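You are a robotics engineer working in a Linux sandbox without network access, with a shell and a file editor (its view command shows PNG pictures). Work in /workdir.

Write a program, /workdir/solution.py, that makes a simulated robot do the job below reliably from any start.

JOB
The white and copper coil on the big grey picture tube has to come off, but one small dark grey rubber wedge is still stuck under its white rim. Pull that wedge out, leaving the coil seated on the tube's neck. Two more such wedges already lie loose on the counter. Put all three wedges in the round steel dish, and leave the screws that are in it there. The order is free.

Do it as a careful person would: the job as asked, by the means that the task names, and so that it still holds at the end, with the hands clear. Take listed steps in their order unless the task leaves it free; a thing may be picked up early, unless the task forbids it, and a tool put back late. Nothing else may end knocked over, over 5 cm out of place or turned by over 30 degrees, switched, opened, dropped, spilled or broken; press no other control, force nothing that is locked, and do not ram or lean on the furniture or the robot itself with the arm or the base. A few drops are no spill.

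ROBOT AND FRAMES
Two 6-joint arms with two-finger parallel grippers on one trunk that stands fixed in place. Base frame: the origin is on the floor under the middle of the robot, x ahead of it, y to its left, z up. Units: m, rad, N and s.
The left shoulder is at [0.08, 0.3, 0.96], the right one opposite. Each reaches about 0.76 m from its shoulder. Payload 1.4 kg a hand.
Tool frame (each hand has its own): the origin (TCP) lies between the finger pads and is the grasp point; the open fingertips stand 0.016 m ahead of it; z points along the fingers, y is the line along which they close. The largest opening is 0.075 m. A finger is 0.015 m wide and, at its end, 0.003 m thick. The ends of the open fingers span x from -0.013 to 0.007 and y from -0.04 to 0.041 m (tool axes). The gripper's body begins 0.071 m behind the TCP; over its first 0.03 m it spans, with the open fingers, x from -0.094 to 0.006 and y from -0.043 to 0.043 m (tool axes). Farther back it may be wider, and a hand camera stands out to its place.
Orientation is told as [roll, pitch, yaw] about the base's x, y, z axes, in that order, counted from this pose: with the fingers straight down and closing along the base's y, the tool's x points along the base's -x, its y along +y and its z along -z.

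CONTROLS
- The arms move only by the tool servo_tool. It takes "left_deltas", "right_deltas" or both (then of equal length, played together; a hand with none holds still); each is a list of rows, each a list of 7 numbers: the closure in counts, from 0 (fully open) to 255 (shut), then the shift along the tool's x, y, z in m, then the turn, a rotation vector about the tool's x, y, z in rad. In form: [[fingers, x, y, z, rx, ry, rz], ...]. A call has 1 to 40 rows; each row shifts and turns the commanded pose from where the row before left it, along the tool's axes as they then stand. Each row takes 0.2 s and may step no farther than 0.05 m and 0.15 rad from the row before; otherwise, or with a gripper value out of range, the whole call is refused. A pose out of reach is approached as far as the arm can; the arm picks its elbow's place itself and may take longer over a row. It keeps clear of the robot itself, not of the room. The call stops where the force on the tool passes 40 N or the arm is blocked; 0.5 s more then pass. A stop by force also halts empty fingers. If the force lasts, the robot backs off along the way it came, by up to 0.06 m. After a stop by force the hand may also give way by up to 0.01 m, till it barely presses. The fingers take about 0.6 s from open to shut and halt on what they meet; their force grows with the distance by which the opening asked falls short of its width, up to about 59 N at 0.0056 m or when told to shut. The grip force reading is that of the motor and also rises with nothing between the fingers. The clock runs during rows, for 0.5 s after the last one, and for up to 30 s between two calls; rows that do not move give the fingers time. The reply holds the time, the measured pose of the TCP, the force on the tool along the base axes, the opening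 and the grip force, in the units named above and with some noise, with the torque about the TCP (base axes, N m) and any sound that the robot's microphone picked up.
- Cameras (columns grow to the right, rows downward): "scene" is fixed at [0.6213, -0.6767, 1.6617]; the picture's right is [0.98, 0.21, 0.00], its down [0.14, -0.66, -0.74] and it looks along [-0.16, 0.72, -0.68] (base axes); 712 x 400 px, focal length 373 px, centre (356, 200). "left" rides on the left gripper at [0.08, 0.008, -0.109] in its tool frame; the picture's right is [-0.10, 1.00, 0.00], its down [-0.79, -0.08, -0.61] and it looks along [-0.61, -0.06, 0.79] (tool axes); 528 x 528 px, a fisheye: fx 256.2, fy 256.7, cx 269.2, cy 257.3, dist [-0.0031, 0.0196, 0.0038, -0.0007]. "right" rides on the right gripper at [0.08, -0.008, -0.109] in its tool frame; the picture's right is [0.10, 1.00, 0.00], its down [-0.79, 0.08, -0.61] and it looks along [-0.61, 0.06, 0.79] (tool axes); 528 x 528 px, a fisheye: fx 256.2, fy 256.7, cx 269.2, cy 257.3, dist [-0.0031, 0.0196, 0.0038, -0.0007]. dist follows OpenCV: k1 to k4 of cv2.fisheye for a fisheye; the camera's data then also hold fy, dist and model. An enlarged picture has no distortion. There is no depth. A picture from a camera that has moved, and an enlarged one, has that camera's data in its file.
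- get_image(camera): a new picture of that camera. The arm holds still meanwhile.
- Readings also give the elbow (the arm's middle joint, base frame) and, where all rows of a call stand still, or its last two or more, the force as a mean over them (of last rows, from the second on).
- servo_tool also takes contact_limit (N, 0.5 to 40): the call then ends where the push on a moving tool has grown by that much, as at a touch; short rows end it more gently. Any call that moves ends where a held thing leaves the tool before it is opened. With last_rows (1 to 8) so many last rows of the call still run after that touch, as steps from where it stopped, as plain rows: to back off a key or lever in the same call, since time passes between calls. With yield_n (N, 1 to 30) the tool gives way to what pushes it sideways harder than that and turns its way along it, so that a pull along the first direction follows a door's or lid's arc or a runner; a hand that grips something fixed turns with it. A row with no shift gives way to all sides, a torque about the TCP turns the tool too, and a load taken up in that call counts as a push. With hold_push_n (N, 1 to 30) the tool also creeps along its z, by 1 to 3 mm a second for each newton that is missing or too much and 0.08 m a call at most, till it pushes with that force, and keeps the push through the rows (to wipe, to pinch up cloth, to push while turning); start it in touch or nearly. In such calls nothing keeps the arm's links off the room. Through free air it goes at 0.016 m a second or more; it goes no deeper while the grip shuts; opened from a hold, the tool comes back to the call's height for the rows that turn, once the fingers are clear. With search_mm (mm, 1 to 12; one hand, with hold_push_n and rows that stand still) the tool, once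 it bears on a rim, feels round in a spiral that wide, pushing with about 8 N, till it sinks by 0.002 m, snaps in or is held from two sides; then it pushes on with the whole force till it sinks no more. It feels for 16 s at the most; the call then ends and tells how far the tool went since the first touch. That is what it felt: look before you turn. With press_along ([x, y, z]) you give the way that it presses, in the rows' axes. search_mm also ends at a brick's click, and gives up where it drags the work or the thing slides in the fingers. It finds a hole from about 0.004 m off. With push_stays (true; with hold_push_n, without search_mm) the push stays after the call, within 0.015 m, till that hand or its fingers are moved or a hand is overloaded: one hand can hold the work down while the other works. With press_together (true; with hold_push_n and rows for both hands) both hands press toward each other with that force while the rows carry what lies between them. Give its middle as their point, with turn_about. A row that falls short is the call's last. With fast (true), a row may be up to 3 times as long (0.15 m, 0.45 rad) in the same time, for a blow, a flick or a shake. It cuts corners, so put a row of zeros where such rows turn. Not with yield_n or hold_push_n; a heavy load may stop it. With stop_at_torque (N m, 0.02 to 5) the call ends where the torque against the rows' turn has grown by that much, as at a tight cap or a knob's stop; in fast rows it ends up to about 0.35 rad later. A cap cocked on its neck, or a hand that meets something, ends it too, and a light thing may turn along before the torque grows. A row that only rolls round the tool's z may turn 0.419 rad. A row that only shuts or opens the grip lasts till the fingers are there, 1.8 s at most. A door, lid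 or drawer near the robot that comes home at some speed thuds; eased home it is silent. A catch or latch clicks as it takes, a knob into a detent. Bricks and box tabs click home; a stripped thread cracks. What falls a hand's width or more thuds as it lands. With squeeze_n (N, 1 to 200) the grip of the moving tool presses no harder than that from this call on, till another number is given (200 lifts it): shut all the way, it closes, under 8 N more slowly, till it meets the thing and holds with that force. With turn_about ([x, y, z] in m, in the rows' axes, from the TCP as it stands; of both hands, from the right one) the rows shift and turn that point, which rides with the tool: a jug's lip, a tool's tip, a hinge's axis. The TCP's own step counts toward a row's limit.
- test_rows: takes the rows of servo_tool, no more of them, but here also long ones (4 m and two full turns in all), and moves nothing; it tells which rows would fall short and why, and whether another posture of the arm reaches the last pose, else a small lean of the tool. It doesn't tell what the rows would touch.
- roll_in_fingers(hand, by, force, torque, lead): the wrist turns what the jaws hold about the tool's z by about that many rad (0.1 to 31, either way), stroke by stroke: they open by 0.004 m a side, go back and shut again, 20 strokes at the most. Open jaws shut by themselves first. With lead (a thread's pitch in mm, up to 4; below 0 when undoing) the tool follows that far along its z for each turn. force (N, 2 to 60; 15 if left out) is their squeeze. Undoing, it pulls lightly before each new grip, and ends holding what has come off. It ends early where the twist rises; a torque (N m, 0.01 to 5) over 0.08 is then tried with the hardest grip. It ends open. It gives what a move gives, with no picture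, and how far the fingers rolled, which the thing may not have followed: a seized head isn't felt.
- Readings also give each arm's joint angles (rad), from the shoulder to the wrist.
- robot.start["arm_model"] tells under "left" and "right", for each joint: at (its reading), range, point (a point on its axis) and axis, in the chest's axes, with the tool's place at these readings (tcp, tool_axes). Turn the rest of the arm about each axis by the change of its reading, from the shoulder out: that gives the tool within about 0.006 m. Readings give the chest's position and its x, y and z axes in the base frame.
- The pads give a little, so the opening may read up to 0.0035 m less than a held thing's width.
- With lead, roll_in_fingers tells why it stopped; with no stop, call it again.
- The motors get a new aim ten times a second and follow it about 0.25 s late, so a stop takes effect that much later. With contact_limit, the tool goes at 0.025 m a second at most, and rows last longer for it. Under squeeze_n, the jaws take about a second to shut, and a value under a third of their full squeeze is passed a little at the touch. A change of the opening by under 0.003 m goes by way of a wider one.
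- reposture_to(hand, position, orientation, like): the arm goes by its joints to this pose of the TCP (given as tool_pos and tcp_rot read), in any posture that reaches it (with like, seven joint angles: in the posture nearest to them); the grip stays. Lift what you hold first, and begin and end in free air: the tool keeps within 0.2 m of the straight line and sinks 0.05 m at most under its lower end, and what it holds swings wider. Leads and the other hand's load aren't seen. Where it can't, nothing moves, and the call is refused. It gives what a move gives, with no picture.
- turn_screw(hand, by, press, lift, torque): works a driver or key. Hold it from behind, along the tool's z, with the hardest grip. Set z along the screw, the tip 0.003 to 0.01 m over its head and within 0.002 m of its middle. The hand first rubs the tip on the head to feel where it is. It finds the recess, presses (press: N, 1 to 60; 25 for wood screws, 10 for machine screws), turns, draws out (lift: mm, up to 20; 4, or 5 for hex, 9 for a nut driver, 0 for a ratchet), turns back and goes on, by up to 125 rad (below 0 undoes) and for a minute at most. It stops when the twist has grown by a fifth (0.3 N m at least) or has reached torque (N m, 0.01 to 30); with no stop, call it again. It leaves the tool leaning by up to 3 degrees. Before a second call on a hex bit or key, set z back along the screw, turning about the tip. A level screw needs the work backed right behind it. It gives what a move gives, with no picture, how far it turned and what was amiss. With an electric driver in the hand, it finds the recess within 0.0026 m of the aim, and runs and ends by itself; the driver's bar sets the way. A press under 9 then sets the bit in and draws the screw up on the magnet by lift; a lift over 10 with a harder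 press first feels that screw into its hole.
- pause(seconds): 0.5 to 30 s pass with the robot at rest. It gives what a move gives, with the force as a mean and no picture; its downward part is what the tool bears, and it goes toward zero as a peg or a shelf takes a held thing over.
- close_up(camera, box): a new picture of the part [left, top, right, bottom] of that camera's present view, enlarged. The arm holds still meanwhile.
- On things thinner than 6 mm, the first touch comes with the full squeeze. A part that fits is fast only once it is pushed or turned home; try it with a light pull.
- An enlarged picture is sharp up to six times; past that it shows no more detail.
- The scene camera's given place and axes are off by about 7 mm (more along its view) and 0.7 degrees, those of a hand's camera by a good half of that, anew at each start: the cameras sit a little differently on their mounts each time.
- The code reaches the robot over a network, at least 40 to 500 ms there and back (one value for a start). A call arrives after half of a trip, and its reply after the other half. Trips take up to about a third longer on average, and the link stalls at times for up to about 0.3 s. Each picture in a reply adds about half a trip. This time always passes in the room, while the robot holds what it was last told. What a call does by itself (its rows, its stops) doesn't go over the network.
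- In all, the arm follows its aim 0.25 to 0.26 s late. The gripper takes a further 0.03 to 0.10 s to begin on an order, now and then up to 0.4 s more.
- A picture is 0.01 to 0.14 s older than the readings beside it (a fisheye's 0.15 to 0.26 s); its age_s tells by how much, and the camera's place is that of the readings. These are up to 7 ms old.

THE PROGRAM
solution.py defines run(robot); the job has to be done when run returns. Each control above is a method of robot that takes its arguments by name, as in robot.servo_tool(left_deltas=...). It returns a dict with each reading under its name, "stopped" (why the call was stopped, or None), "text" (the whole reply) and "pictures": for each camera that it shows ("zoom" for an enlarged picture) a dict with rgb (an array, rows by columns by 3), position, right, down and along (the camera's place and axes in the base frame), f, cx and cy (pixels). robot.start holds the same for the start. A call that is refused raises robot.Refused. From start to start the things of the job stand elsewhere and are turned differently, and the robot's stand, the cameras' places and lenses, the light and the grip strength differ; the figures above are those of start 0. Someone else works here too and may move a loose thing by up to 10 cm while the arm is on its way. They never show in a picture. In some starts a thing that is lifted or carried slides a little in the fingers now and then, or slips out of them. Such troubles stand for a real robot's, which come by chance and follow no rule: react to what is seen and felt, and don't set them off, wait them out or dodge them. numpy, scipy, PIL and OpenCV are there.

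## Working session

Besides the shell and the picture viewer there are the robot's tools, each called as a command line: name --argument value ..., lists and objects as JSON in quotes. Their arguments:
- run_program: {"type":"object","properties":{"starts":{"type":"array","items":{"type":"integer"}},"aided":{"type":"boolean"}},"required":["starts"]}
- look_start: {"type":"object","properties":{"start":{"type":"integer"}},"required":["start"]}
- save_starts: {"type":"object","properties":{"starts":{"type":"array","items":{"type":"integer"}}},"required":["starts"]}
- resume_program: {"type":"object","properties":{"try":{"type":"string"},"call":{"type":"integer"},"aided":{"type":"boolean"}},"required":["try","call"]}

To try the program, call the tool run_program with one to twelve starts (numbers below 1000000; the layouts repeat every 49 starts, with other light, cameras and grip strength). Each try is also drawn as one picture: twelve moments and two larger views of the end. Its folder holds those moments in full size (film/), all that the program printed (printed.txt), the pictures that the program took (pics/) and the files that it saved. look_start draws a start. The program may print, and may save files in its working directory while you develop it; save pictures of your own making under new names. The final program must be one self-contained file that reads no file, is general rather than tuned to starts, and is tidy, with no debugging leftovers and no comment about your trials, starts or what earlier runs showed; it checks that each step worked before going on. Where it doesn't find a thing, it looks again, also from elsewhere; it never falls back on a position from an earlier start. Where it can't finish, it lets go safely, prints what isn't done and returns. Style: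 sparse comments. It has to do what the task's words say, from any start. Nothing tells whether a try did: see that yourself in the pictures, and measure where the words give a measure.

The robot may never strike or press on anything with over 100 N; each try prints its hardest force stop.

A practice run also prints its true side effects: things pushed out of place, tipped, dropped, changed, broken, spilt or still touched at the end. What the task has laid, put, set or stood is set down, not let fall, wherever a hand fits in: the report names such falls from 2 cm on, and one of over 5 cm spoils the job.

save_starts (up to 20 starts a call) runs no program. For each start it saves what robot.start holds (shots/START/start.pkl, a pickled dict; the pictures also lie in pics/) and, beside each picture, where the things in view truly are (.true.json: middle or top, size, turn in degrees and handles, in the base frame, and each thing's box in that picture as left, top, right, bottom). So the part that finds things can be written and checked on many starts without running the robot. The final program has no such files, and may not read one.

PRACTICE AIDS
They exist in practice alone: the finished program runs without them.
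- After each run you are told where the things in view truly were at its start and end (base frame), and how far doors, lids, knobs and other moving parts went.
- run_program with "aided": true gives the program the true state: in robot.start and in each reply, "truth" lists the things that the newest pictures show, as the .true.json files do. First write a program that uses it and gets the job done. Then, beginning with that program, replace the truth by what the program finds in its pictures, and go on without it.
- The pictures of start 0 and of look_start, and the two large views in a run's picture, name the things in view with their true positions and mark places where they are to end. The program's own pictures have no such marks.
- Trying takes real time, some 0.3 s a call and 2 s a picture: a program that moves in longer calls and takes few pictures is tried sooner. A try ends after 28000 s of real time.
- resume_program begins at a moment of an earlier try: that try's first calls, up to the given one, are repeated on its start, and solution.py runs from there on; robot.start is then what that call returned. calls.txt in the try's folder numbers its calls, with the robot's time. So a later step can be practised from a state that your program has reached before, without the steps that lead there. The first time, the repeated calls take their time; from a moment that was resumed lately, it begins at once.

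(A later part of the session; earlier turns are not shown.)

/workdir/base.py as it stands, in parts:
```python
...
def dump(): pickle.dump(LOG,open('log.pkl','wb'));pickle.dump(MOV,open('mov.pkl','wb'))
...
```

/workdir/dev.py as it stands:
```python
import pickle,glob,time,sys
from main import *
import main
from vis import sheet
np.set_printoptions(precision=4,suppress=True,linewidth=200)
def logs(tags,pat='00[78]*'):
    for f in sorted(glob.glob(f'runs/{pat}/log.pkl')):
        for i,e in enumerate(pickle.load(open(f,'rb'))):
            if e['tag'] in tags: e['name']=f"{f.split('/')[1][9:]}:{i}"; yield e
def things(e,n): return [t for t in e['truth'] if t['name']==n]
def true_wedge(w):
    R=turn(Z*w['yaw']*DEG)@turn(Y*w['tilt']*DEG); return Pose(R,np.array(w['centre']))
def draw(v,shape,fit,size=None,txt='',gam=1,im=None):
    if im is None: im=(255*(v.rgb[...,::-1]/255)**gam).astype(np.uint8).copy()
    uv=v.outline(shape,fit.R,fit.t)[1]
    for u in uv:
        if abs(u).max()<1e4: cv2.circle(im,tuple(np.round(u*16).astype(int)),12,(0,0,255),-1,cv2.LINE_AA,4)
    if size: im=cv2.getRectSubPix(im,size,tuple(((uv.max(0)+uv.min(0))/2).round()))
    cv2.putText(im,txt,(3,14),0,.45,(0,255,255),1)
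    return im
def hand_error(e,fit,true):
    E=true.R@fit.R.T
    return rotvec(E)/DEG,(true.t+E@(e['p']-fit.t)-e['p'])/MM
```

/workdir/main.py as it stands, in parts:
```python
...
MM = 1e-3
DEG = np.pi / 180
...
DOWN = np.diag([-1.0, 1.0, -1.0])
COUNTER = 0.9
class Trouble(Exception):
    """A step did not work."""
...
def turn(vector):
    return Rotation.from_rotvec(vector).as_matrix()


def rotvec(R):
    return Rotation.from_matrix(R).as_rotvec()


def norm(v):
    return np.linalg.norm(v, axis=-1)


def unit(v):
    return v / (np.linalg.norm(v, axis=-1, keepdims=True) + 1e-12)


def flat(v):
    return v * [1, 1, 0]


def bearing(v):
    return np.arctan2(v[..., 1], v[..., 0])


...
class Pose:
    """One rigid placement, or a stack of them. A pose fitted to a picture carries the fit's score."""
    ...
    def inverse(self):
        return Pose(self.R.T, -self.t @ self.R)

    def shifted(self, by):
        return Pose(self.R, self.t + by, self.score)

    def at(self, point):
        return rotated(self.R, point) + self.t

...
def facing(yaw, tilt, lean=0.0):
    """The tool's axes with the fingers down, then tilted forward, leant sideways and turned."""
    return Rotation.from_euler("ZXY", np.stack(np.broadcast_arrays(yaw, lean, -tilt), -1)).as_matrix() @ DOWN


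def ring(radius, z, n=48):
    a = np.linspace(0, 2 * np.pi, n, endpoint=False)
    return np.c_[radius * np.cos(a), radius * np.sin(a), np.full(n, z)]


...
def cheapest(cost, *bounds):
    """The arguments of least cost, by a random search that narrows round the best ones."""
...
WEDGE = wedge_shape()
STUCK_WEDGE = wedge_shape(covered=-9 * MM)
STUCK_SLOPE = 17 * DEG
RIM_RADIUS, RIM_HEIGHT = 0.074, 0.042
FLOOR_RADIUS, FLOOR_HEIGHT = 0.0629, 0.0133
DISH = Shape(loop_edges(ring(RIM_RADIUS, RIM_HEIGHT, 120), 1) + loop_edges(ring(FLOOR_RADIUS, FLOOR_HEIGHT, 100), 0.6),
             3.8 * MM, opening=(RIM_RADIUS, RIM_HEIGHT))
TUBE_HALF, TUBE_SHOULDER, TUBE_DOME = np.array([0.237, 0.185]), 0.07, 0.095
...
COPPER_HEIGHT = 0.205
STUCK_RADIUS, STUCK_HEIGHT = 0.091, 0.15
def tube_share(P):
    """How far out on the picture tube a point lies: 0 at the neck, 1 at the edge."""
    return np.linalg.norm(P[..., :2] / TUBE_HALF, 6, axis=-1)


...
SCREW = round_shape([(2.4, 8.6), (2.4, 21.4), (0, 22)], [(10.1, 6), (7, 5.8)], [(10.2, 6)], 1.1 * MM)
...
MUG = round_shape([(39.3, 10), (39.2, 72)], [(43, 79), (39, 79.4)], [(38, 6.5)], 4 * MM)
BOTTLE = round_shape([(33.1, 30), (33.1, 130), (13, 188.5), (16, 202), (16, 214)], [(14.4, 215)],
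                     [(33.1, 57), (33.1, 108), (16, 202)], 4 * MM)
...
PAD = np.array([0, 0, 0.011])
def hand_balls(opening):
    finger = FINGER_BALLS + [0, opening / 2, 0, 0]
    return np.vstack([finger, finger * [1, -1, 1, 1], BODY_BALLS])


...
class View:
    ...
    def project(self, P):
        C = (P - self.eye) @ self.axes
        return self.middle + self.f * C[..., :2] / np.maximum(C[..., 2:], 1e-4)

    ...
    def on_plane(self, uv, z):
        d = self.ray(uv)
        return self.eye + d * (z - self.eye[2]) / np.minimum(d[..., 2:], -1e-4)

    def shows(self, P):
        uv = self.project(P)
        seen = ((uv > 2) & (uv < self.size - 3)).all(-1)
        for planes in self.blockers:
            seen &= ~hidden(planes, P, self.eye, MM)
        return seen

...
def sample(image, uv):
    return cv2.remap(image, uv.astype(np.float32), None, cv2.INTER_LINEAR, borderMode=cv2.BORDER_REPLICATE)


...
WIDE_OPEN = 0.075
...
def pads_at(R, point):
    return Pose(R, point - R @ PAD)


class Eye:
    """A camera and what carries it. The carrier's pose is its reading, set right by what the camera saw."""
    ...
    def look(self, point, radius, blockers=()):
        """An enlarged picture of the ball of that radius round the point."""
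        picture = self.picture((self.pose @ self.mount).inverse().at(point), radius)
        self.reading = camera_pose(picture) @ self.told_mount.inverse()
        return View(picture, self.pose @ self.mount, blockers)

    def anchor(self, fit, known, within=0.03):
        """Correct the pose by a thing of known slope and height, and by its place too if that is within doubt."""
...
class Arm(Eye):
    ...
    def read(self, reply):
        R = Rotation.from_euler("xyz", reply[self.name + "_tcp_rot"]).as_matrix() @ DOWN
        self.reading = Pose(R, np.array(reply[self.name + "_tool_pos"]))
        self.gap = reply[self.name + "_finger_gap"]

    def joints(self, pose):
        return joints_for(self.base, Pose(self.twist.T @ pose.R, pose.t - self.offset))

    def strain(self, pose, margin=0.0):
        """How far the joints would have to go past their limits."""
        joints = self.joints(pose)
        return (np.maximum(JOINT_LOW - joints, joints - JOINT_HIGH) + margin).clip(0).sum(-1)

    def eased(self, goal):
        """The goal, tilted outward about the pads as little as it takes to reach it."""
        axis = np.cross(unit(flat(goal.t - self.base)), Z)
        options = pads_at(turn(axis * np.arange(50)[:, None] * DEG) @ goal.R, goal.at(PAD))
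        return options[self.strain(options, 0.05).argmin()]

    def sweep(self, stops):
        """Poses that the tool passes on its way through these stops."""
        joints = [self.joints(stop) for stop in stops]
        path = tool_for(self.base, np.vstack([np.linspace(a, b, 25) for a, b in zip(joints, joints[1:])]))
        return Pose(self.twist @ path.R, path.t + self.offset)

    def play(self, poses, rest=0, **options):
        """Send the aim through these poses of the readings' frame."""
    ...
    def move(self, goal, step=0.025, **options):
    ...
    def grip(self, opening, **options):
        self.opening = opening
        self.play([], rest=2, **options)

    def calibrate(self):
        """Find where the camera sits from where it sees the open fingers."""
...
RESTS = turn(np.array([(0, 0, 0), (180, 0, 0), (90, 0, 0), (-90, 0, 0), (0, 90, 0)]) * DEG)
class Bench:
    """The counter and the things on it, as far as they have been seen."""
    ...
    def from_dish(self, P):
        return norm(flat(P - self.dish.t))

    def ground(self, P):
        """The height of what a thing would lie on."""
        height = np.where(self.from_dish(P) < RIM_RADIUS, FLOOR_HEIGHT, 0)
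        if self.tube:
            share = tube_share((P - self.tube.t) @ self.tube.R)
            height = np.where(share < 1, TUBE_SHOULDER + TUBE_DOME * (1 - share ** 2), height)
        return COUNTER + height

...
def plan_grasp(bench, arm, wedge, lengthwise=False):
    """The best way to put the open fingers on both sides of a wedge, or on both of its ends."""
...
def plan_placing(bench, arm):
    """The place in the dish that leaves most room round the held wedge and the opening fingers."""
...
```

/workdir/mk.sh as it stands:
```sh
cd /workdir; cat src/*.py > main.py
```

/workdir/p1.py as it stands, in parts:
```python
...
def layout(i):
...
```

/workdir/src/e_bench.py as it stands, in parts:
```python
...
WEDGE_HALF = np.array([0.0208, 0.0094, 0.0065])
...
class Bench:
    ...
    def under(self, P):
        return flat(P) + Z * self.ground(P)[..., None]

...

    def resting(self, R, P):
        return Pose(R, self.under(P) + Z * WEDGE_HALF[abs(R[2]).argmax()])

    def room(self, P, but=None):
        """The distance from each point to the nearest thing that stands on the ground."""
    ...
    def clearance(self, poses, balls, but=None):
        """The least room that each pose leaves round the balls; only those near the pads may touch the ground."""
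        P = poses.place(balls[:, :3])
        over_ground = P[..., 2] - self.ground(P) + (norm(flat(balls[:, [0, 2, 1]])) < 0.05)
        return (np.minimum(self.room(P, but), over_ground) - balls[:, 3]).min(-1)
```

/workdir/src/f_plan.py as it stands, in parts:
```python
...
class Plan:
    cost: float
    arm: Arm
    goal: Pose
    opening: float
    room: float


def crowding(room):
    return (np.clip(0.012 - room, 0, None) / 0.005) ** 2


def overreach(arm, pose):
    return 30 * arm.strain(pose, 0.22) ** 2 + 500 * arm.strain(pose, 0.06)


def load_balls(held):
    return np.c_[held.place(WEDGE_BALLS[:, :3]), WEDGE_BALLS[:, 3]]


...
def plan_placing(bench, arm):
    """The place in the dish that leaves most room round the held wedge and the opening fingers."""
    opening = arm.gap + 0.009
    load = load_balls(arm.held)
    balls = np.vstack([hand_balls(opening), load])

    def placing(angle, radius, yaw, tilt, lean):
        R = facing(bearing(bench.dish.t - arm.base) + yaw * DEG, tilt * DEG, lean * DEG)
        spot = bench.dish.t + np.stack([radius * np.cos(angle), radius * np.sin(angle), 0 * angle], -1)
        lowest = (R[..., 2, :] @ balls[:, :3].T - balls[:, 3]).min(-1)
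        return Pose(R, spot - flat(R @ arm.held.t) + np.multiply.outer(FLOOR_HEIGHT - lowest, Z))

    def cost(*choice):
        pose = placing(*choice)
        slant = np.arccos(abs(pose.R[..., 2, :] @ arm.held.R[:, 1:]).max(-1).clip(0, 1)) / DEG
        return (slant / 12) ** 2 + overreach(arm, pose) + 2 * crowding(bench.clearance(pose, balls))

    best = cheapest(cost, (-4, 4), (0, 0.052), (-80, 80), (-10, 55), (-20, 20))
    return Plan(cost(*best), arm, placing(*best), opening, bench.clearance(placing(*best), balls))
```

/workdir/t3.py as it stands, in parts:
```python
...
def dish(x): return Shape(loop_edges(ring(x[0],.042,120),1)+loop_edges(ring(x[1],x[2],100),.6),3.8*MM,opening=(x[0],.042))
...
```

```bash
cd /workdir && python - <<'E'
s=open('src/e_bench.py').read()
s=s.replace('''    def resting(self, R, P):
        return Pose(R, self.under(P) + Z * WEDGE_HALF[abs(R[2]).argmax()])

''','')
s=s.replace("(norm(flat(balls[:, [0, 2, 1]])) < 0.05)","(balls[:, 2] > -0.03)")
open('src/e_bench.py','w').write(s)
s=open('src/f_plan.py').read()
s=s.replace('''    load = load_balls(arm.held)
    balls = np.vstack([hand_balls(opening), load])
''','''    balls = np.vstack([hand_balls(opening), load_balls(arm.held)])
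    ends = balls[balls[:, 2] > -0.03]
''').replace("lowest = (R[..., 2, :] @ balls[:, :3].T - balls[:, 3]).min(-1)","lowest = (R[..., 2, :] @ ends[:, :3].T - ends[:, 3]).min(-1)")
s=s.replace('''    room: float
''','''    room: float
    stroke: np.ndarray = None
''')
s+='''
def plan_nudge(bench, arm, wedge):
    """A stroke of the shut fingers that brings a wedge nearer and into the open."""
    balls = hand_balls(0)

    def nudge(heading, yaw, tilt, roll):
        way = turn(np.multiply.outer(heading, Z)) @ unit(flat(arm.base - wedge.t))
        R = facing(bearing(wedge.t - arm.base) + yaw * DEG, tilt * DEG) @ turn(np.multiply.outer(roll * DEG, Z))
        behind = abs(way @ wedge.R) @ WEDGE_HALF + 0.007
        return pads_at(R, bench.under(wedge.t) + Z * 0.006 - way * behind[..., None]), way * 0.055

    def cost(heading, yaw, tilt, roll):
        pose, stroke = nudge(heading, yaw, tilt, roll)
        room = np.min([bench.clearance(pose.shifted(stroke * k), balls, wedge) for k in (0, 0.5, 1)], 0)
        end = wedge.t + stroke * 0.8
        far = (norm(flat(end - arm.base)) - 0.62).clip(0) / 0.02
        brink = (bench.dish.t[0] - 0.03 - end[..., 0]).clip(0) / 0.005
        awkward = (yaw / 30) ** 2 + ((tilt - 30) / 25) ** 2 + (roll / 120) ** 2 + far ** 2 + brink ** 2
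        return awkward + overreach(arm, pose) + crowding(room) + crowding(bench.room(end, wedge) / 4)

    best = cheapest(cost, (-np.pi, np.pi), (-60, 60), (0, 65), (-100, 100))
    start, stroke = nudge(*best)
    return Plan(cost(*best), arm, start, 0, bench.clearance(start, balls, wedge), stroke)

'''
open('src/f_plan.py','w').write(s)
E
sh mk.sh; python p1.py 0 1 3 4 5 6 16 20 22 25 26 28 33 47 | cut -c1-200; cat > p2.py <<'E'
from p1 import *
for i in (1,5,22,47):
    r,b=layout(i);a=Arm(r,'right')
    w=max(b.loose,key=lambda w:norm(flat(w.t-a.base)))
    for d in (0,.02,.02,.02):
        w.t=w.t+unit(flat(w.t-a.base))*d
        p=plan_nudge(b,a,w);print(i,'%.3f'%norm(flat(w.t-a.base)),round(p.cost,1),round(p.room/MM),p.stroke,a.joints(p.goal),p.goal.R[:,2])
E
python p2.py
```

```text
0 [ 0.52 -0.06]
  r0.597 [1.6] [13. 50. -0.] skew 0 sh 9 room 21 el 0.40 | 2.6 [-80.  31.   7.] room 6.7 at -140 r40 slant 7 el 0.48
  r0.610 [ 5.4 10.2] [ 77.  46. -10.] skew 24 sh 2 room 9 el 0.34 | 2.6 [ 4. 32.  3.] room 7.4 at 89 r41 slant 12 el 0.83
  r0.594 [ 0. 12.] [17. 34. -0.] skew 1 sh 4 room 37 el 0.43 | 2.1 [57. 26. -1.] room 7.5 at -22 r41 slant 8 el 0.40
1 [ 0.52 -0.01]
  r0.592 [1.3] [13. 48. -0.] skew 0 sh 9 room 21 el 0.41 | 1.7 [-69.  24.   3.] room 7.9 at -139 r40 slant 7 el 0.42
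  r0.677 [31.9 20.7] [34. 51. -2.] skew 16 sh -0 room -3 el 0.28 | 2.5 [ 91.  42. -11.] room 8.3 at 99 r43 slant 14 el 0.89
  r0.626 [ 2.1 10.2] [58. 44. -6.] skew 14 sh 5 room 12 el 0.39 | 2.9 [51. 34. -4.] room 6.8 at -21 r41 slant 10 el 0.70
3 [ 0.52 -0.01]
  r0.592 [1.3] [13. 48. -0.] skew 0 sh 9 room 21 el 0.41 | 1.7 [-69.  24.   3.] room 7.9 at -139 r40 slant 7 el 0.42
  r0.652 [ 3.8 34.5] [46. 46. -9.] skew 17 sh 2 room 10 el 0.33 | 2.7 [12. 35.  5.] room 7.0 at 87 r41 slant 10 el 0.73
  r0.600 [ 0.1 17.1] [-0. 37.  0.] skew 1 sh 4 room 31 el 0.43 | 2.6 [49. 35. -7.] room 6.7 at -28 r41 slant 7 el 0.80
4 [ 0.57 -0.06]
  r0.646 [3.9] [13. 59. -0.] skew 0 sh 9 room 21 el 0.39 | 3.9 [-82.  38.  12.] room 6.2 at -138 r37 slant 13 el 0.43
  r0.664 [  6.1 153.3] [25. 48.  1.] skew 16 sh -1 room 4 el 0.28 | 2.8 [12. 36.  3.] room 7.3 at 86 r41 slant 12 el 0.61
  r0.574 [ 0. 43.] [-1. 32. -0.] skew 0 sh 4 room 37 el 0.54 | 2.6 [49. 35. -5.] room 6.6 at -30 r41 slant 6 el 0.43
5 [ 0.57 -0.01]
  r0.642 [3.3] [13. 57. -0.] skew 0 sh 9 room 21 el 0.39 | 3.1 [-73.  34.   4.] room 6.4 at -137 r40 slant 8 el 0.36
  r0.678 [15.8 20.7] [-16.  49.  14.] skew 39 sh -0 room 1 el 0.28 | 3.0 [37. 45.  4.] room 6.0 at -24 r40 slant 4 el 0.73
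  r0.604 [5.8 4.1] [ 6. 36.  0.] skew 0 sh 0 room 32 el 0.44 | 2.3 [ 87.  39. -14.] room 8.8 at 92 r40 slant 14 el 0.39
6 [ 0.52 -0.06]
  r0.597 [1.6] [13. 50. -0.] skew 0 sh 9 room 21 el 0.40 | 2.6 [-80.  31.   7.] room 6.7 at -140 r40 slant 7 el 0.48
  r0.648 [14.5  5.2] [29. 45. -0.] skew 2 sh 0 room 11 el 0.37 | 1.7 [88. 37. -6.] room 8.5 at 88 r43 slant 10 el 0.75
  r0.605 [0.6 5.7] [-30.  41.   2.] skew 5 sh 4 room 20 el 0.42 | 2.8 [42. 41. -7.] room 6.5 at -26 r41 slant 7 el 1.14
16 [ 0.52 -0.01]
  r0.592 [1.3] [13. 48. -0.] skew 0 sh 9 room 21 el 0.41 | 1.7 [-69.  24.   3.] room 7.9 at -139 r40 slant 7 el 0.42
  r0.630 [ 3.7 68.3] [27. 43.  6.] skew 20 sh 7 room 7 el 0.39 | 3.0 [ 5. 34.  4.] room 6.4 at 93 r41 slant 8 el 0.62
  r0.616 [ 0.4 13.5] [-5. 39.  1.] skew 5 sh 4 room 12 el 0.43 | 2.1 [52. 30. -1.] room 7.7 at -23 r41 slant 9 el 0.41
20 [ 0.57 -0.01]
  r0.642 [3.3] [13. 57. -0.] skew 0 sh 9 room 21 el 0.39 | 3.1 [-73.  34.   4.] room 6.4 at -137 r40 slant 8 el 0.36
  r0.662 [ 8.8 10.2] [ 44.  46. -14.] skew 32 sh 6 room 8 el 0.28 | 3.1 [21. 41. -4.] room 6.0 at 81 r40 slant 4 el 0.57
  r0.659 [  3.3 155.7] [ 6. 46.  4.] skew 5 sh -0 room 8 el 0.29 | 3.1 [43. 39. -2.] room 6.1 at -25 r41 slant 7 el 0.45
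22 [ 0.57 -0.11]
  r0.654 [4.8] [13. 62.  0.] skew 0 sh 10 room 21 el 0.38 | 6.2 [-42.  45. -15.] room 4.4 at -131 r43 slant 15 el 0.41
  r0.676 [149.  13.] [ 4. 50. -0.] skew 0 sh 0 room -0 el 0.28 | 2.4 [-29.  40.   9.] room 8.2 at -32 r44 slant 13 el 0.81
  r0.523 [ 0. 13.] [66. 32.  0.] skew 0 sh 4 room 18 el 0.61 | 2.1 [ 4. 27.  6.] room 7.4 at 82 r41 slant 8 el 0.39
25 [ 0.57 -0.11]
  r0.654 [4.8] [13. 62.  0.] skew 0 sh 10 room 21 el 0.38 | 6.2 [-42.  45. -15.] room 4.4 at -131 r43 slant 15 el 0.41
  r0.640 [ 2.7 14.2] [35. 45. -7.] skew 16 sh 5 room 11 el 0.36 | 2.6 [-1. 34.  4.] room 7.3 at 78 r41 slant 11 el 0.71
  r0.522 [0.2 9.4] [11. 33.  3.] skew 4 sh 4 room 11 el 1.06 | 2.3 [53. 33. -4.] room 6.9 at -30 r41 slant 4 el 0.45
26 [ 0.57 -0.06]
  r0.646 [3.9] [13. 59. -0.] skew 0 sh 9 room 21 el 0.39 | 3.9 [-82.  38.  12.] room 6.2 at -138 r37 slant 13 el 0.43
  r0.664 [  4.4 152.9] [18. 47. -8.] skew 9 sh -0 room 7 el 0.28 | 2.6 [10. 34.  3.] room 7.7 at 87 r41 slant 12 el 0.48
  r0.625 [5.7 4.4] [12. 41. -0.] skew 0 sh 0 room 21 el 0.42 | 1.4 [-27.  37.   9.] room 9.0 at -29 r42 slant 10 el 0.44
28 [ 0.52 -0.01]
  r0.592 [1.3] [13. 48. -0.] skew 0 sh 9 room 21 el 0.41 | 1.7 [-69.  24.   3.] room 7.9 at -139 r40 slant 7 el 0.42
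  r0.657 [  1.3 159.8] [15. 45.  1.] skew 1 sh 6 room 10 el 0.37 | 2.6 [ 7. 33. -0.] room 7.7 at 81 r41 slant 13 el 0.44
  r0.497 [0. 4.] [38. 32. -0.] skew 0 sh 4 room 37 el 1.15 | 2.4 [45. 33. -7.] room 6.9 at -23 r41 slant 7 el 0.73
33 [ 0.57 -0.06]
  r0.646 [3.9] [13. 59. -0.] skew 0 sh 9 room 21 el 0.39 | 3.9 [-82.  38.  12.] room 6.2 at -138 r37 slant 13 el 0.43
  r0.607 [1.  6.4] [52. 43. -3.] skew 8 sh 4 room 17 el 0.41 | 2.7 [ 5. 33.  4.] room 7.0 at 80 r41 slant 10 el 0.42
  r0.667 [  3.3 155.7] [-3. 46.  4.] skew 5 sh 9 room 7 el 0.29 | 3.0 [40. 37.  5.] room 6.7 at -20 r39 slant 10 el 0.49
47 [ 0.57 -0.06]
  r0.646 [3.9] [13. 59. -0.] skew 0 sh 9 room 21 el 0.39 | 3.9 [-82.  38.  12.] room 6.2 at -138 r37 slant 13 el 0.43
  r0.628 [ 0.7 30.6] [33. 43. -2.] skew 4 sh 5 room 17 el 0.42 | 3.0 [18. 38. -4.] room 6.1 at 82 r40 slant 6 el 0.72
  r0.678 [12.5 25.6] [-25.  48.  14.] skew 33 sh 10 room 3 el 0.28 | 3.2 [25. 48.  3.] room 5.8 at -23 r39 slant 5 el 1.13
12.34728479385376
1 0.677 2.5 9 [-0.0549  0.0028  0.    ] [ 0.313   1.1504  0.3911  0.4976 -0.0859  1.4613] [ 0.7462  0.1513 -0.6483]
1 0.697 5.9 8 [-0.0549 -0.0026  0.    ] [ 0.3511  1.199   0.3613  0.3392  0.2505 -1.1595] [ 0.6812  0.5135 -0.5219]
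1 0.717 13.7 4 [-0.0411 -0.0366  0.    ] [ 0.3463  1.2538  0.2937  0.3759 -0.1094  1.5768] [ 0.8126  0.1772 -0.5553]
1 0.737 28.2 -3 [-0.0311 -0.0454  0.    ] [ 0.3992  1.3004  0.2812  0.2511 -0.3054  1.6091] [ 0.8872  0.048  -0.4589]
5 0.678 1.8 19 [-0.0549  0.0033  0.    ] [ 0.2046  1.1431  0.4211  0.4592  0.0353 -1.4573] [ 0.7458  0.1909 -0.6383]
5 0.698 4.4 14 [-0.0539 -0.0111  0.    ] [ 0.2112  1.1793  0.4171  0.3776  0.0442 -1.6694] [ 0.7722  0.2108 -0.5993]
5 0.718 9.7 10 [-0.0524 -0.0166  0.    ] [ 0.187   1.2435  0.3473  0.2377  0.1407 -1.2565] [ 0.8287  0.2995 -0.4728]
5 0.738 21.3 4 [-0.0442 -0.0327  0.    ] [ 0.1993  1.3042  0.2812  0.1878  0.1143 -1.2981] [ 0.8574  0.2895 -0.4255]
22 0.676 1.3 20 [-0.0549 -0.0037  0.    ] [ 0.1033  1.1209  0.4229  0.5039  0.0202 -1.2653] [ 0.7474  0.0978 -0.6571]
22 0.696 3.8 17 [-0.0549 -0.0039  0.    ] [-0.0068  1.1558  0.427   0.4119 -0.0281  1.5179] [ 0.7869 -0.0335 -0.6162]
22 0.716 8.5 12 [-0.0549 -0.0037  0.    ] [ 0.0117  1.2008  0.4129  0.3038 -0.0975  1.6353] [ 0.8298 -0.0876 -0.5511]
22 0.736 18.2 5 [-0.0549 -0.0039  0.    ] [ 0.0445  1.2985  0.2847  0.2001 -0.2223  1.3205] [ 0.8861 -0.1812 -0.4266]
47 0.678 1.7 19 [-0.0547 -0.0053  0.    ] [-0.0328  1.1409  0.4209  0.4622 -0.0338  1.4276] [ 0.7671 -0.0591 -0.6388]
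47 0.698 4.5 13 [-0.0549 -0.0031  0.    ] [-0.0318  1.183   0.4199  0.3576 -0.0393  1.6597] [ 0.8058 -0.065  -0.5886]
47 0.718 10.1 10 [-0.0531 -0.0142  0.    ] [-0.0002  1.2484  0.3362  0.3135 -0.1395  1.6581] [ 0.835  -0.1392 -0.5323]
47 0.738 22.2 4 [-0.0455 -0.0309  0.    ] [ 0.0241  1.2994  0.2821  0.2169 -0.2166  1.4049] [ 0.8766 -0.1938 -0.4404]
```

```bash
cd /workdir && cat > src/g_find.py <<'E'

# ---------------------------------------------------------------- finding things

SURE = 0.45
AREAS = [np.array([0.62, y, COUNTER]) for y in (0, -0.33, 0.33)]


def scatter(middle, radius, step):
    axis = np.arange(-(radius // step), radius // step + 1) * step
    return np.array([middle + (x, y, 0) for x, y in product(axis, axis) if np.hypot(x, y) <= radius])


def distinct(fits, least, apart):
    kept = []
    for fit in sorted(fits, key=lambda fit: -fit.score):
        if fit.score > least and all(norm(fit.t - other.t) > apart for other in kept):
            kept.append(fit)
    return kept


def upright(view, points):
    return [Pose(turn(Z * bearing(view.eye - P)), P) for P in points]


def at_height(view, fit, height):
    return Pose(fit.R, view.on_plane(view.project(fit.t), height), fit.score)


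def see_round(eye, shape, near, spread=0.05):
    middle = Z * shape.points[:, 2].max() / 2
    view = eye.look(near + middle, norm(shape.points - middle).max() + 0.6 * spread)
    fit, = upright(view, [near])
    for doubt in (1, 0.4):
        guesses = [Pose(turn((i * X + j * Y) * doubt * DEG) @ fit.R, fit.t) for i, j in product((-3, 0, 3), repeat=2)]
        fit = match(view, shape, guesses, spread * doubt, (3, 3, 0.01), 1 + doubt * np.linspace(-0.09, 0.09, 7))[0]
    return fit


def find_round(eye, shape, areas):
    """Sightings of an upright round thing anywhere in these areas of the counter."""
    for middle in areas:
        view = eye.look(middle, 0.3)
        spots = scatter(middle, 0.23, 0.055)
        fits = match(view, shape, upright(view, spots[view.shows(spots)]), 0.04, (4, 4, 0.01), tries=20)
        for rough in distinct(fits, 0.25, 0.08)[:2]:
            fit = see_round(eye, shape, rough.t)
            if fit.score > SURE and abs(fit.t[2] - COUNTER) < 0.07:
                yield fit


def see_screws(view, dish):
    floor = dish.t + Z * FLOOR_HEIGHT
    fits = match(view, SCREW, upright(view, scatter(floor, 0.055, 0.013)), 0.008, (0.1, 0.1, 0.01), (1,), 30)
    return distinct([at_height(view, fit, floor[2]) for fit in fits], 0.4, 0.016)


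def find_tube(eyes):
    """The tube's pose that puts copper where its coil is and dark glass all over its back."""
    views = [eye.look(np.array([0.72, 0.5 * eye.pose.t[1], COUNTER + 0.1]), 0.5) for eye in eyes]
    rim = ring(1, 0, 40)
    back = np.vstack([rim * share / tube_share(rim)[:, None] + Z * (TUBE_SHOULDER + TUBE_DOME * (1 - share ** 2) - 0.015)
                      for share in (0.8, 0.97)])
    coil = np.vstack([ring(r, COPPER_HEIGHT + z, 8) for r in (0.015, 0.04) for z in (-0.01, 0.01)])
    maps = []
    for view in views:
        red, green, blue = np.moveaxis(view.smooth + 10, -1, 0)
        copper = ((red / green - 1.25) * 3).clip(0, 1) * (green > 1.15 * blue)
        glass = (red < 1.15 * blue) * ((170 - green) / 50).clip(0, 1)
        maps += [(view, coil, cv2.GaussianBlur(copper, (0, 0), 3)), (view, back, cv2.GaussianBlur(glass, (0, 0), 2))]

    def tube(x, y, yaw):
        return Pose(turn(np.multiply.outer(yaw, Z)), np.stack(np.broadcast_arrays(x, y, COUNTER), -1))

    def cost(*choice):
        return -np.mean([sample(image, view.project(tube(*choice).place(P))).mean(-1) for view, P, image in maps], 0)

    best = cheapest(cost, (0.55, 0.92), (-0.5, 0.5), (-2, 2))
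    return Pose(tube(*best).R, tube(*best).t, -cost(*best[:, None])[0])


def find_stuck(eye, tube):
    """Sightings of a wedge that sticks out from under the coil's rim on the camera's side."""
    view = eye.look(tube.t + Z * STUCK_HEIGHT, 0.13)
    turns = turn(Z * (bearing(view.eye - tube.t) + np.arange(-110, 111, 7)[:, None] * DEG))
    guesses = [Pose(R @ turn(Y * STUCK_SLOPE), tube.t + R @ (STUCK_RADIUS, 0, STUCK_HEIGHT)) for R in turns]
    found = []
    for rough in distinct(match(view, STUCK_WEDGE, guesses, 0.035, (3, 3, 10), tries=12), 0.25, 0.03)[:2]:
        view = eye.look(rough.t, 0.04)
        fit = match(view, STUCK_WEDGE, turned(rough, (-8, 0, 8)), 0.01, (3, 3, 10))[0]
        found.append(at_height(view, fit, COUNTER + STUCK_HEIGHT))
    return distinct(found, SURE, 0.03)


def turned(pose, angles, axis=Z):
    return [Pose(turn(axis * angle * DEG) @ pose.R, pose.t) for angle in angles]


def see_wedges(view, bench, spots, spread):
    """Wedges that lie near these spots in any way, each set down on the ground along its line of sight."""
    found = []
    for spot in bench.under(spots):
        slope = bench.slope(spot)
        guesses = [guess for rest in RESTS for guess in turned(
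            Pose(slope @ rest, spot + Z * (abs(rest[2]) @ WEDGE_HALF)), range(0, 360, 10), slope @ Z)]
        fit = match(view, WEDGE, guesses, spread, (3, 3, 10), (1,), 8)[0]
        up = fit.R.T @ slope @ Z
        axis = abs(up).argmax()
        line = view.eye + (fit.t - view.eye) * np.linspace(0.88, 1.12, 300)[:, None]
        t = line[abs(line[:, 2] - bench.ground(line) - WEDGE_HALF[axis]).argmin()]
        found.append(Pose(turn(np.cross(fit.R[:, axis] * np.sign(up[axis]), slope @ Z)) @ fit.R, t, fit.score))
    return distinct(found, SURE, 0.018)


def dark_spots(view, bench, middle):
    """Small dark things on the open ground round this point, darkest first."""
    axis = np.arange(-0.25, 0.25, 0.0025)
    P = bench.under(middle + np.dstack(np.meshgrid(axis, axis, 0))) + Z * WEDGE_HALF[2]
    light = sample(view.smooth, view.project(P)).max(-1) + 10
    around = cv2.morphologyEx(light, cv2.MORPH_CLOSE, cv2.getStructuringElement(cv2.MORPH_ELLIPSE, (23, 23)))
    darkness = cv2.GaussianBlur(1 - light / around, (0, 0), 3)
    peaks = (darkness > 0.25) & (darkness == cv2.dilate(darkness, np.ones((13, 13))))
    spots = P[peaks][np.argsort(-darkness[peaks])]
    return spots[view.shows(spots) & (bench.room(spots) > 0) & (bench.from_dish(spots) > RIM_RADIUS)]

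E
cat > src/h_job.py <<'E'

# ---------------------------------------------------------------- the job

WEDGES = 3
ATTEMPTS = 16
HOVER, PRESS = 0.055, 0.012
# Where the left hand waits and looks (x, y, z, yaw, tilt); the right one mirrors it.
LOOKOUTS = [(0.38, 0.25, 1.22, -8, 46), (0.50, 0.30, 1.25, -15, 52), (0.46, 0.22, 1.27, 5, 52)]


class Job:
    def __init__(self, robot):
        self.arms = [Arm(robot, "right"), Arm(robot, "left")]
        self.eyes = [*self.arms, Eye(robot, "scene")]
        self.bench = Bench()
        self.setbacks = 0
        self.lost_at = []

    # ---- moving

    def raise_arms(self):
        for arm in self.arms:
            arm.calibrate()
            arm.move(Pose(facing(0, 15 * DEG), np.array([0.33, 0.3 * arm.side, 1.03])))
            arm.move(self.lookout(arm))
            arm.calibrate()

    def lookout(self, arm):
        x, y, z, yaw, tilt = LOOKOUTS[self.setbacks % len(LOOKOUTS)]
        return Pose(facing(yaw * arm.side * DEG, tilt * DEG), np.array([x, y * arm.side, z]))

    def travel(self, arm, goal):
        """Go to the goal by the lowest route that keeps clear of everything."""
        balls = hand_balls(max(arm.gap, arm.opening))
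        if arm.held:
            balls = np.vstack([balls, load_balls(arm.held)])
        start, goal = arm.pose, arm.eased(goal)

        def route(rises):
            return [arm.eased(end.shifted(Z * rise)) for end, rise in zip((start, goal), rises) if rise] + [goal]

        def cost(rises):
            stops = route(rises)
            room = self.bench.clearance(arm.sweep([start, *stops]), balls).min()
            return sum(rises) + 30 * max(0.03 - room, 0) + 100 * sum(map(arm.strain, stops))

        for stop in route(min(product((0, 0.02, 0.04, 0.07, 0.11, 0.16), repeat=2), key=cost)):
            arm.move(stop)

    def retire(self, arm):
        goal = arm.eased(self.lookout(arm))
        if norm(arm.pose.t - goal.t) > 0.05:
            arm.opening = WIDE_OPEN
            self.travel(arm, goal) if self.bench.dish else arm.move(goal)

    def touch_down(self, arm, goal, look):
        """Come down on the goal from above, looking on the way, till the hand bears lightly on the ground."""
        arm.move(goal.shifted(Z * 0.03), step=0.01)
        look()
        arm.move(goal.shifted(-Z * PRESS), step=0.008)

    def lift(self, arm, by=HOVER):
        arm.move(arm.pose.shifted(Z * by), step=0.012)

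    # ---- looking

    def find_dish(self, eye):
        for fit in find_round(eye, DISH, AREAS):
            if see_screws(eye.look(fit.t + Z * FLOOR_HEIGHT, 0.07), fit):
                return eye.anchor(fit, Pose(turn(Z * bearing(fit.R @ X)), Z * COUNTER), within=0)
        return None

    def see_dish(self, eye, within=0.03):
        """Set the eye right by the dish, or the dish's place by the eye if it has been moved."""
        bench = self.bench
        fit = bench.dish and see_round(eye, DISH, bench.dish.t, 0.06)
        if not fit or fit.score < SURE:
            fit = self.find_dish(eye)
        if fit:
            place = (bench.dish or fit).t
            bench.dish = eye.anchor(fit, Pose(turn(Z * bearing(fit.R @ X)), place), within)
        return fit

    def survey(self):
        bench = self.bench
        for arm in self.arms:
            self.retire(arm)
        eyes = [eye for eye in self.eyes if self.see_dish(eye, within=0.05)]
        if not eyes:
            raise Trouble("the dish is not in sight")
        if not bench.tube:
            self.survey_obstacles()
        self.survey_stuck(eyes)
        self.survey_loose(eyes)

    def survey_obstacles(self):
        bench = self.bench
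        tube = find_tube(self.arms)
        if tube.score < 0.4:
            raise Trouble("the picture tube is not in sight")
        bench.tube = tube
        for arm, area in zip(self.arms, AREAS[1:]):
            for shape, radius, height in ((MUG, 0.044, 0.08), (BOTTLE, 0.034, 0.216)):
                for fit in find_round(arm, shape, [area]):
                    bench.posts.append((fit.t, radius, height))
                    if shape is MUG:
                        bench.posts.append((fit.t - 0.05 * X, 0.025, height))

    def survey_stuck(self, eyes):
        bench = self.bench
        bench.stuck = None
        for eye in sorted(eyes, key=lambda eye: norm(eye.pose.t - bench.tube.t)):
            for wedge in find_stuck(eye, bench.tube):
                bench.stuck = wedge
                return

    def survey_loose(self, eyes):
        bench = self.bench
        bench.loose = []
        for eye, middle in product(eyes, AREAS):
            if len(bench.loose + bench.stowed) + bool(bench.stuck) >= WEDGES:
                return
            spots = dark_spots(eye.look(middle, 0.25), bench, middle)
            spots = [spot for spot in spots if min(norm(spot - arm.base) for arm in self.arms) < 0.78]
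            for spot in spots[:5]:
                found = see_wedges(eye.look(spot, 0.045), bench, spot[None], 0.025)
                found = [wedge for wedge in found if bench.from_dish(wedge.t) > RIM_RADIUS - 0.005]
                bench.loose = distinct(bench.loose + found, SURE, 0.02)

    def inspect_dish(self, arm):
        bench = self.bench
        self.travel(arm, pads_at(facing(bearing(bench.dish.t - arm.base), 35 * DEG), bench.dish.t + Z * 0.125))
        if not self.see_dish(arm):
            raise Trouble("the dish is not in sight")
        view = arm.look(bench.dish.t + Z * 0.02, 0.075)
        bench.screws = see_screws(view, bench.dish)
        found = see_wedges(view, bench, bench.dish.t + ring(0.036, 0, 8), 0.02)
        bench.stowed = [wedge for wedge in found if bench.from_dish(wedge.t) < FLOOR_RADIUS]

    def see_again(self, arm, wedge, doubt=0.012):
        """Set the arm right by a wedge that should still lie where it was seen."""
        shape = STUCK_WEDGE if wedge is self.bench.stuck else WEDGE
        view = arm.look(wedge.t, 0.03 + doubt)
        guesses = [g for by in ring(0.6 * doubt, 0, 5) for g in turned(wedge.shifted(by), (-8, 0, 8))]
        fits = match(view, shape, guesses, doubt, (3, 3, 10), tries=8)
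        fit = max(fits, key=lambda fit: fit.score - 2 * norm(fit.t - wedge.t))
        if fit.score < SURE - 0.05 or norm(flat(fit.t - wedge.t)) > 0.03:
            raise Trouble("the wedge is no longer where it was seen")
        arm.anchor(fit, wedge, within=1)

    # ---- handling

    def plan(self, arm, wedge):
        plans = [plan_grasp(self.bench, arm, wedge)]
        if wedge is not self.bench.stuck:
            if plans[0].cost > 4:
                plans.append(plan_grasp(self.bench, arm, wedge, lengthwise=True))
            if min(plan.cost for plan in plans) > 8:
                plans.append(plan_nudge(self.bench, arm, wedge))
        return min(plans, key=lambda plan: plan.cost)

    def reach_for(self, plan, wedge):
        """Bring the fingers down at the wedge; gives the plan that they ended up following."""
        arm = plan.arm
        arm.opening = plan.opening
        self.travel(arm, plan.goal.shifted(Z * HOVER))
        self.see_again(arm, wedge, doubt=0.03)
        if arm.strain(plan.goal, 0.1) > 0:
            plan = self.plan(arm, wedge)
            arm.opening = plan.opening
            self.travel(arm, plan.goal.shifted(Z * HOVER))
            self.see_again(arm, wedge, doubt=0.02)
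        if plan.room < -0.003 or arm.strain(plan.goal) > 0:
            raise Trouble("the hand cannot get at a wedge")
        goal = plan.goal
        for _ in range(3):
            self.touch_down(arm, goal, lambda: self.see_again(arm, wedge))
            if plan.stroke is not None:
                return plan
            self.see_again(arm, wedge)
            miss = arm.pose.at(PAD) - plan.goal.at(PAD)
            if norm(flat(miss)) < 0.006 and miss[2] < 0.004:
                return plan
            goal = goal.shifted(-0.7 * miss)
        raise Trouble("the fingers did not get round the wedge")

    def pull_out(self, arm, wedge):
        start, way = arm.reading, wedge.R @ X
        arm.play([start])
        for _ in range(8):
            arm.play([arm.aim.shifted(way * 0.004 * k) for k in (1, 2, 3)])
            if (arm.reading.at(PAD) - start.at(PAD)) @ way > 0.028:
                return
        raise Trouble("the wedge did not come out")

    def see_held(self, arm):
        """Make sure of the wedge in the fingers and of how it sits there."""
        if arm.gap < 0.005:
            raise Trouble("the wedge is not in the fingers")
        expected = arm.pose @ arm.held
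        view = arm.look(expected.t, 0.045)
        guesses = turned(expected, range(-30, 31, 10), arm.pose.R @ Y)
        fit = match(view, WEDGE, guesses, 0.012, (6, 6, 6), tries=8)[0]
        if fit.score > SURE - 0.05:
            arm.held = arm.pose.inverse() @ fit

    def fetch(self, plan, wedge):
        arm = plan.arm
        plan = self.reach_for(plan, wedge)
        if plan.stroke is not None:
            arm.move(plan.goal.shifted(plan.stroke - Z * PRESS), step=0.006)
            self.lift(arm)
            return
        held = arm.pose.inverse() @ wedge
        side = held.R[:, abs(held.R[1]).argmax()]
        squaring = turn(np.cross(side * np.sign(side[1]), Y))
        arm.grip(0)
        arm.held = Pose(squaring @ held.R, (PAD + squaring @ (held.t - PAD)) * [1, 0, 1])
        self.see_held(arm)
        if wedge is self.bench.stuck:
            self.pull_out(arm, wedge)
            self.bench.stuck = None
        self.bench.loose = [other for other in self.bench.loose if other is not wedge]
        self.lift(arm, 0.035)
        self.see_held(arm)

    def stow(self, arm):
        bench = self.bench
        for _ in range(4):
            plan = plan_placing(bench, arm)
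            dish, held = bench.dish, arm.held
            self.travel(arm, plan.goal.shifted(Z * HOVER))
            self.see_held(arm)
            if not self.see_dish(arm) or norm(bench.dish.t - dish.t) > 0.005:
                self.inspect_dish(arm)
            elif norm(load_balls(arm.held) - load_balls(held)).max() < 0.004 and arm.strain(plan.goal, 0.05) == 0:
                break
        else:
            raise Trouble("the wedge could not be brought over the dish")
        self.touch_down(arm, plan.goal, lambda: self.see_dish(arm))
        wedge = arm.pose @ arm.held
        if bench.from_dish(wedge.t) > FLOOR_RADIUS or wedge.t[2] > COUNTER + FLOOR_HEIGHT + 0.022:
            raise Trouble("the wedge did not get down to the dish's floor")
        arm.grip(plan.opening)
        arm.held = None
        self.lift(arm)

    def step(self):
        """Deal with one wedge; tells whether the job is done."""
        bench = self.bench
        arm = next((arm for arm in self.arms if arm.held), None)
        if not arm:
            self.survey()
            wedges = [bench.stuck] if bench.stuck else bench.loose
            if not wedges and len(bench.stowed) >= WEDGES:
                return True
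            if not wedges:
                self.inspect_dish(self.arms[self.setbacks % 2])
                raise Trouble("a wedge is not in sight")
            wedge = wedges[self.setbacks % len(wedges)]
            plan = min((self.plan(arm, wedge) for arm in self.arms), key=lambda plan: plan.cost)
            arm = plan.arm
            self.inspect_dish(arm)
            self.fetch(plan, wedge)
        if arm.held:
            self.stow(arm)
            self.inspect_dish(arm)
        return False

    def recover(self):
        self.setbacks += 1
        for arm in self.arms:
            if arm.gap < 0.005:
                arm.held = None


def run(robot):
    job = Job(robot)
    job.raise_arms()
    for _ in range(ATTEMPTS):
        try:
            if job.step():
                print("All three wedges are in the dish.")
                return
        except Trouble as trouble:
            print(f"Setback: {trouble}.")
            job.recover()
E
cat > trace.py <<'E'

# ======== development tracing
import time as _time, pickle as _pickle, sys as _sys
np.set_printoptions(precision=3,suppress=True,linewidth=200)
_G=globals();_depth=[0];_T=[0.0];_LOG=[];_OUT=open('trace.txt','w')
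def _p(*a): print('%5.1f'%_T[0],'  '*_depth[0],*a,file=_OUT,flush=True)
def _ang(R):
    e=Rotation.from_matrix(R@DOWN.T).as_euler('ZXY')/DEG;return np.round([e[0],-e[2],e[1]])
def _s(x):
    if isinstance(x,Pose):
        e=Rotation.from_matrix(x.R).as_euler('ZYX')/DEG;return '<%s %s %.2f>'%(x.t,e.round(),x.score)
    if isinstance(x,Plan): return 'plan(%s cost %.1f pad %s %s open %.0f room %.1f el %.2f %s)'%(x.arm.name,x.cost,x.goal.at(PAD),_ang(x.goal.R),x.opening/MM,x.room/MM,x.arm.joints(x.goal)[2],x.stroke)
    if isinstance(x,Eye): return x.name
    if isinstance(x,Shape): return [k for k,v in _G.items() if v is x][0]
    if isinstance(x,(list,tuple)): return '['+' '.join(map(_s,x[:6]))+']'
    if isinstance(x,np.ndarray): return str(x).replace('\n','') if x.size<20 else str(x[:6]).replace('\n','')
    if isinstance(x,(float,int,bool,str)) or x is None: return str(x)
    return ''
def _wrap(owner,name,pre=False,post=None):
    f=_G[name] if owner is None else getattr(owner,name)
    def g(*a,**k):
        if pre: _p(name,*[_s(x) for x in a]);_depth[0]+=1
        try: r=f(*a,**k)
        except Trouble as e:
            if not hasattr(e,'told'): _p('TROUBLE',name,e);e.told=1
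            raise
        finally:
            if pre:_depth[0]-=1
        if post: _p(name,post(r,*a))
        elif not pre: _p(name,*[_s(x) for x in a if isinstance(x,(Eye,Shape))],'->',_s(r))
        return r
    if owner is None:_G[name]=g
    else: setattr(owner,name,g)
for _n in 'see_round see_screws find_tube find_stuck see_wedges dark_spots plan_grasp plan_nudge plan_placing'.split(): _wrap(None,_n)
for _n in 'survey inspect_dish fetch stow pull_out touch_down'.split(): _wrap(Job,_n,True)
_wrap(Job,'see_held',post=lambda r,j,a:_s(a.held)+' gap %.1f'%(a.gap/MM))
_wrap(Eye,'anchor',post=lambda r,e,f,*a:'%s %.2f twist %s offset %s'%(e.name,f.score,(rotvec(e.twist)/DEG).round(1),(e.offset/MM).round()))
_wrap(Arm,'play',post=lambda r,a,*x:'%s pad %s %s lag %s F %s gap %.1f'%(a.name,a.pose.at(PAD),_ang(a.pose.R),((a.aim.at(PAD)-a.reading.at(PAD))/MM).round(),_F[a.name],a.gap/MM))
_F={};_match=match
def match(view,shape,guesses,*a,**k):
    r=_match(view,shape,guesses,*a,**k)
    if not hasattr(view,'n'):
        view.n=len(_LOG);_LOG.append(dict(t=_T[0],png=cv2.imencode('.png',view.rgb.astype(np.uint8))[1],f=view.f,middle=view.middle,eye=view.eye,axes=view.axes,fits=[],truth=_TR[0],who=_sys._getframe(1).f_code.co_name,cam=_CAM[0]))
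    _LOG[view.n]['fits'].append((_s(shape),r[0].R,r[0].t,r[0].score))
    return r
_TR=[None];_CAM=['']
class _Robot:
    def __init__(s,r): s.r=r;s.start=r.start;s.Refused=r.Refused
    def __getattr__(s,n):
        def f(**k):
            x=getattr(s.r,n)(**k);_T[0]=x.get('t',_T[0]);_TR[0]=x.get('truth');_CAM[0]=k.get('camera')
            for side in('left','right'):
                if side+'_ft_force' in x:_F[side]=x[side+'_ft_force']
            if n=='servo_tool':
                tx=[l for l in x['text'].split('\n') if not l.startswith(('left_','right_','chest','t:')) and l.strip()]
                if tx:_p('TEXT',tx)
            return x
        return f
_run=run
def run(robot):
    t0=_time.process_time()
    try:_run(_Robot(robot))
    finally:_pickle.dump(_LOG,open('log.pkl','wb'));print('t',_T[0],'cpu',round(_time.process_time()-t0))
E
cat > mk.sh <<'E'
cd /workdir; cat src/*.py > main.py; cat main.py trace.py > solution.py
E
sh mk.sh; python -c "import solution"; df -h . | tail -1
```

```text
/dev/vda        252G  2.5G   79G   4% /
```

run_program --starts '[0]'

```text
start 0: the program ran to its end; ended at 468 s after 280 calls; force stops 0; side effects: none; picture: runs/015_start0/film.png
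truly, at the start (base frame, m): rubber wedge middle [0.651, 0.219, 1.05], turned -167.0 degrees; steel parts dish middle [0.52, -0.06, 0.921], turned -90.0 degrees; rubber wedge middle [0.638, -0.104, 0.907], turned 99.0 degrees; rubber wedge middle [0.654, -0.309, 0.906], turned -162.0 degrees; enamel mug middle [0.52, -0.455, 0.94], turned -180.0 degrees; tube screw middle [0.52, -0.086, 0.925], turned -90.0 degrees; tube screw middle [0.497, -0.047, 0.925], turned -10.0 degrees; tube screw middle [0.543, -0.047, 0.925], turned -50.0 degrees; water bottle middle [0.64, -0.455, 1.006], turned -90.0 degrees; stove kettle middle [0.545, -0.605, 1.012], turned 180.0 degrees; kettle lid middle [0.528, -0.605, 1.037], turned 180.0 degrees; lid middle [0.64, -0.455, 1.11], turned -90.0 degrees; picture tube middle [0.766, 0.25, 1.066], turned -60.0 degrees
truly, at the end (base frame, m): rubber wedge middle [0.489, -0.086, 0.921], turned 106.0 degrees; steel parts dish middle [0.52, -0.06, 0.921], turned -90.0 degrees; rubber wedge middle [0.638, -0.104, 0.907], turned 99.0 degrees; rubber wedge middle [0.654, -0.309, 0.906], turned -162.0 degrees; lid middle [0.64, -0.455, 1.11], turned -90.0 degrees; deflection yoke middle [0.74, 0.24, 1.11], turned -60.0 degrees
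truly, parts that move: yoke clamp screw turns from 0 (shut) to 1080 (open) degrees: 0 at the start, 0 to 0 on the way, -0 at the end
Setback: the hand cannot get at a wedge.
Setback: the right arm does not reach that far.
Setback: the wedge is no longer where it was seen.
Setback: the left arm does not reach that far.
Setback: the left arm does not reach that far.
Setback: the wedge is no longer where it was seen.
Setback: the wedge is no longer where it was seen.
All three wedges are in the dish.
t 461.2 cpu 131
```

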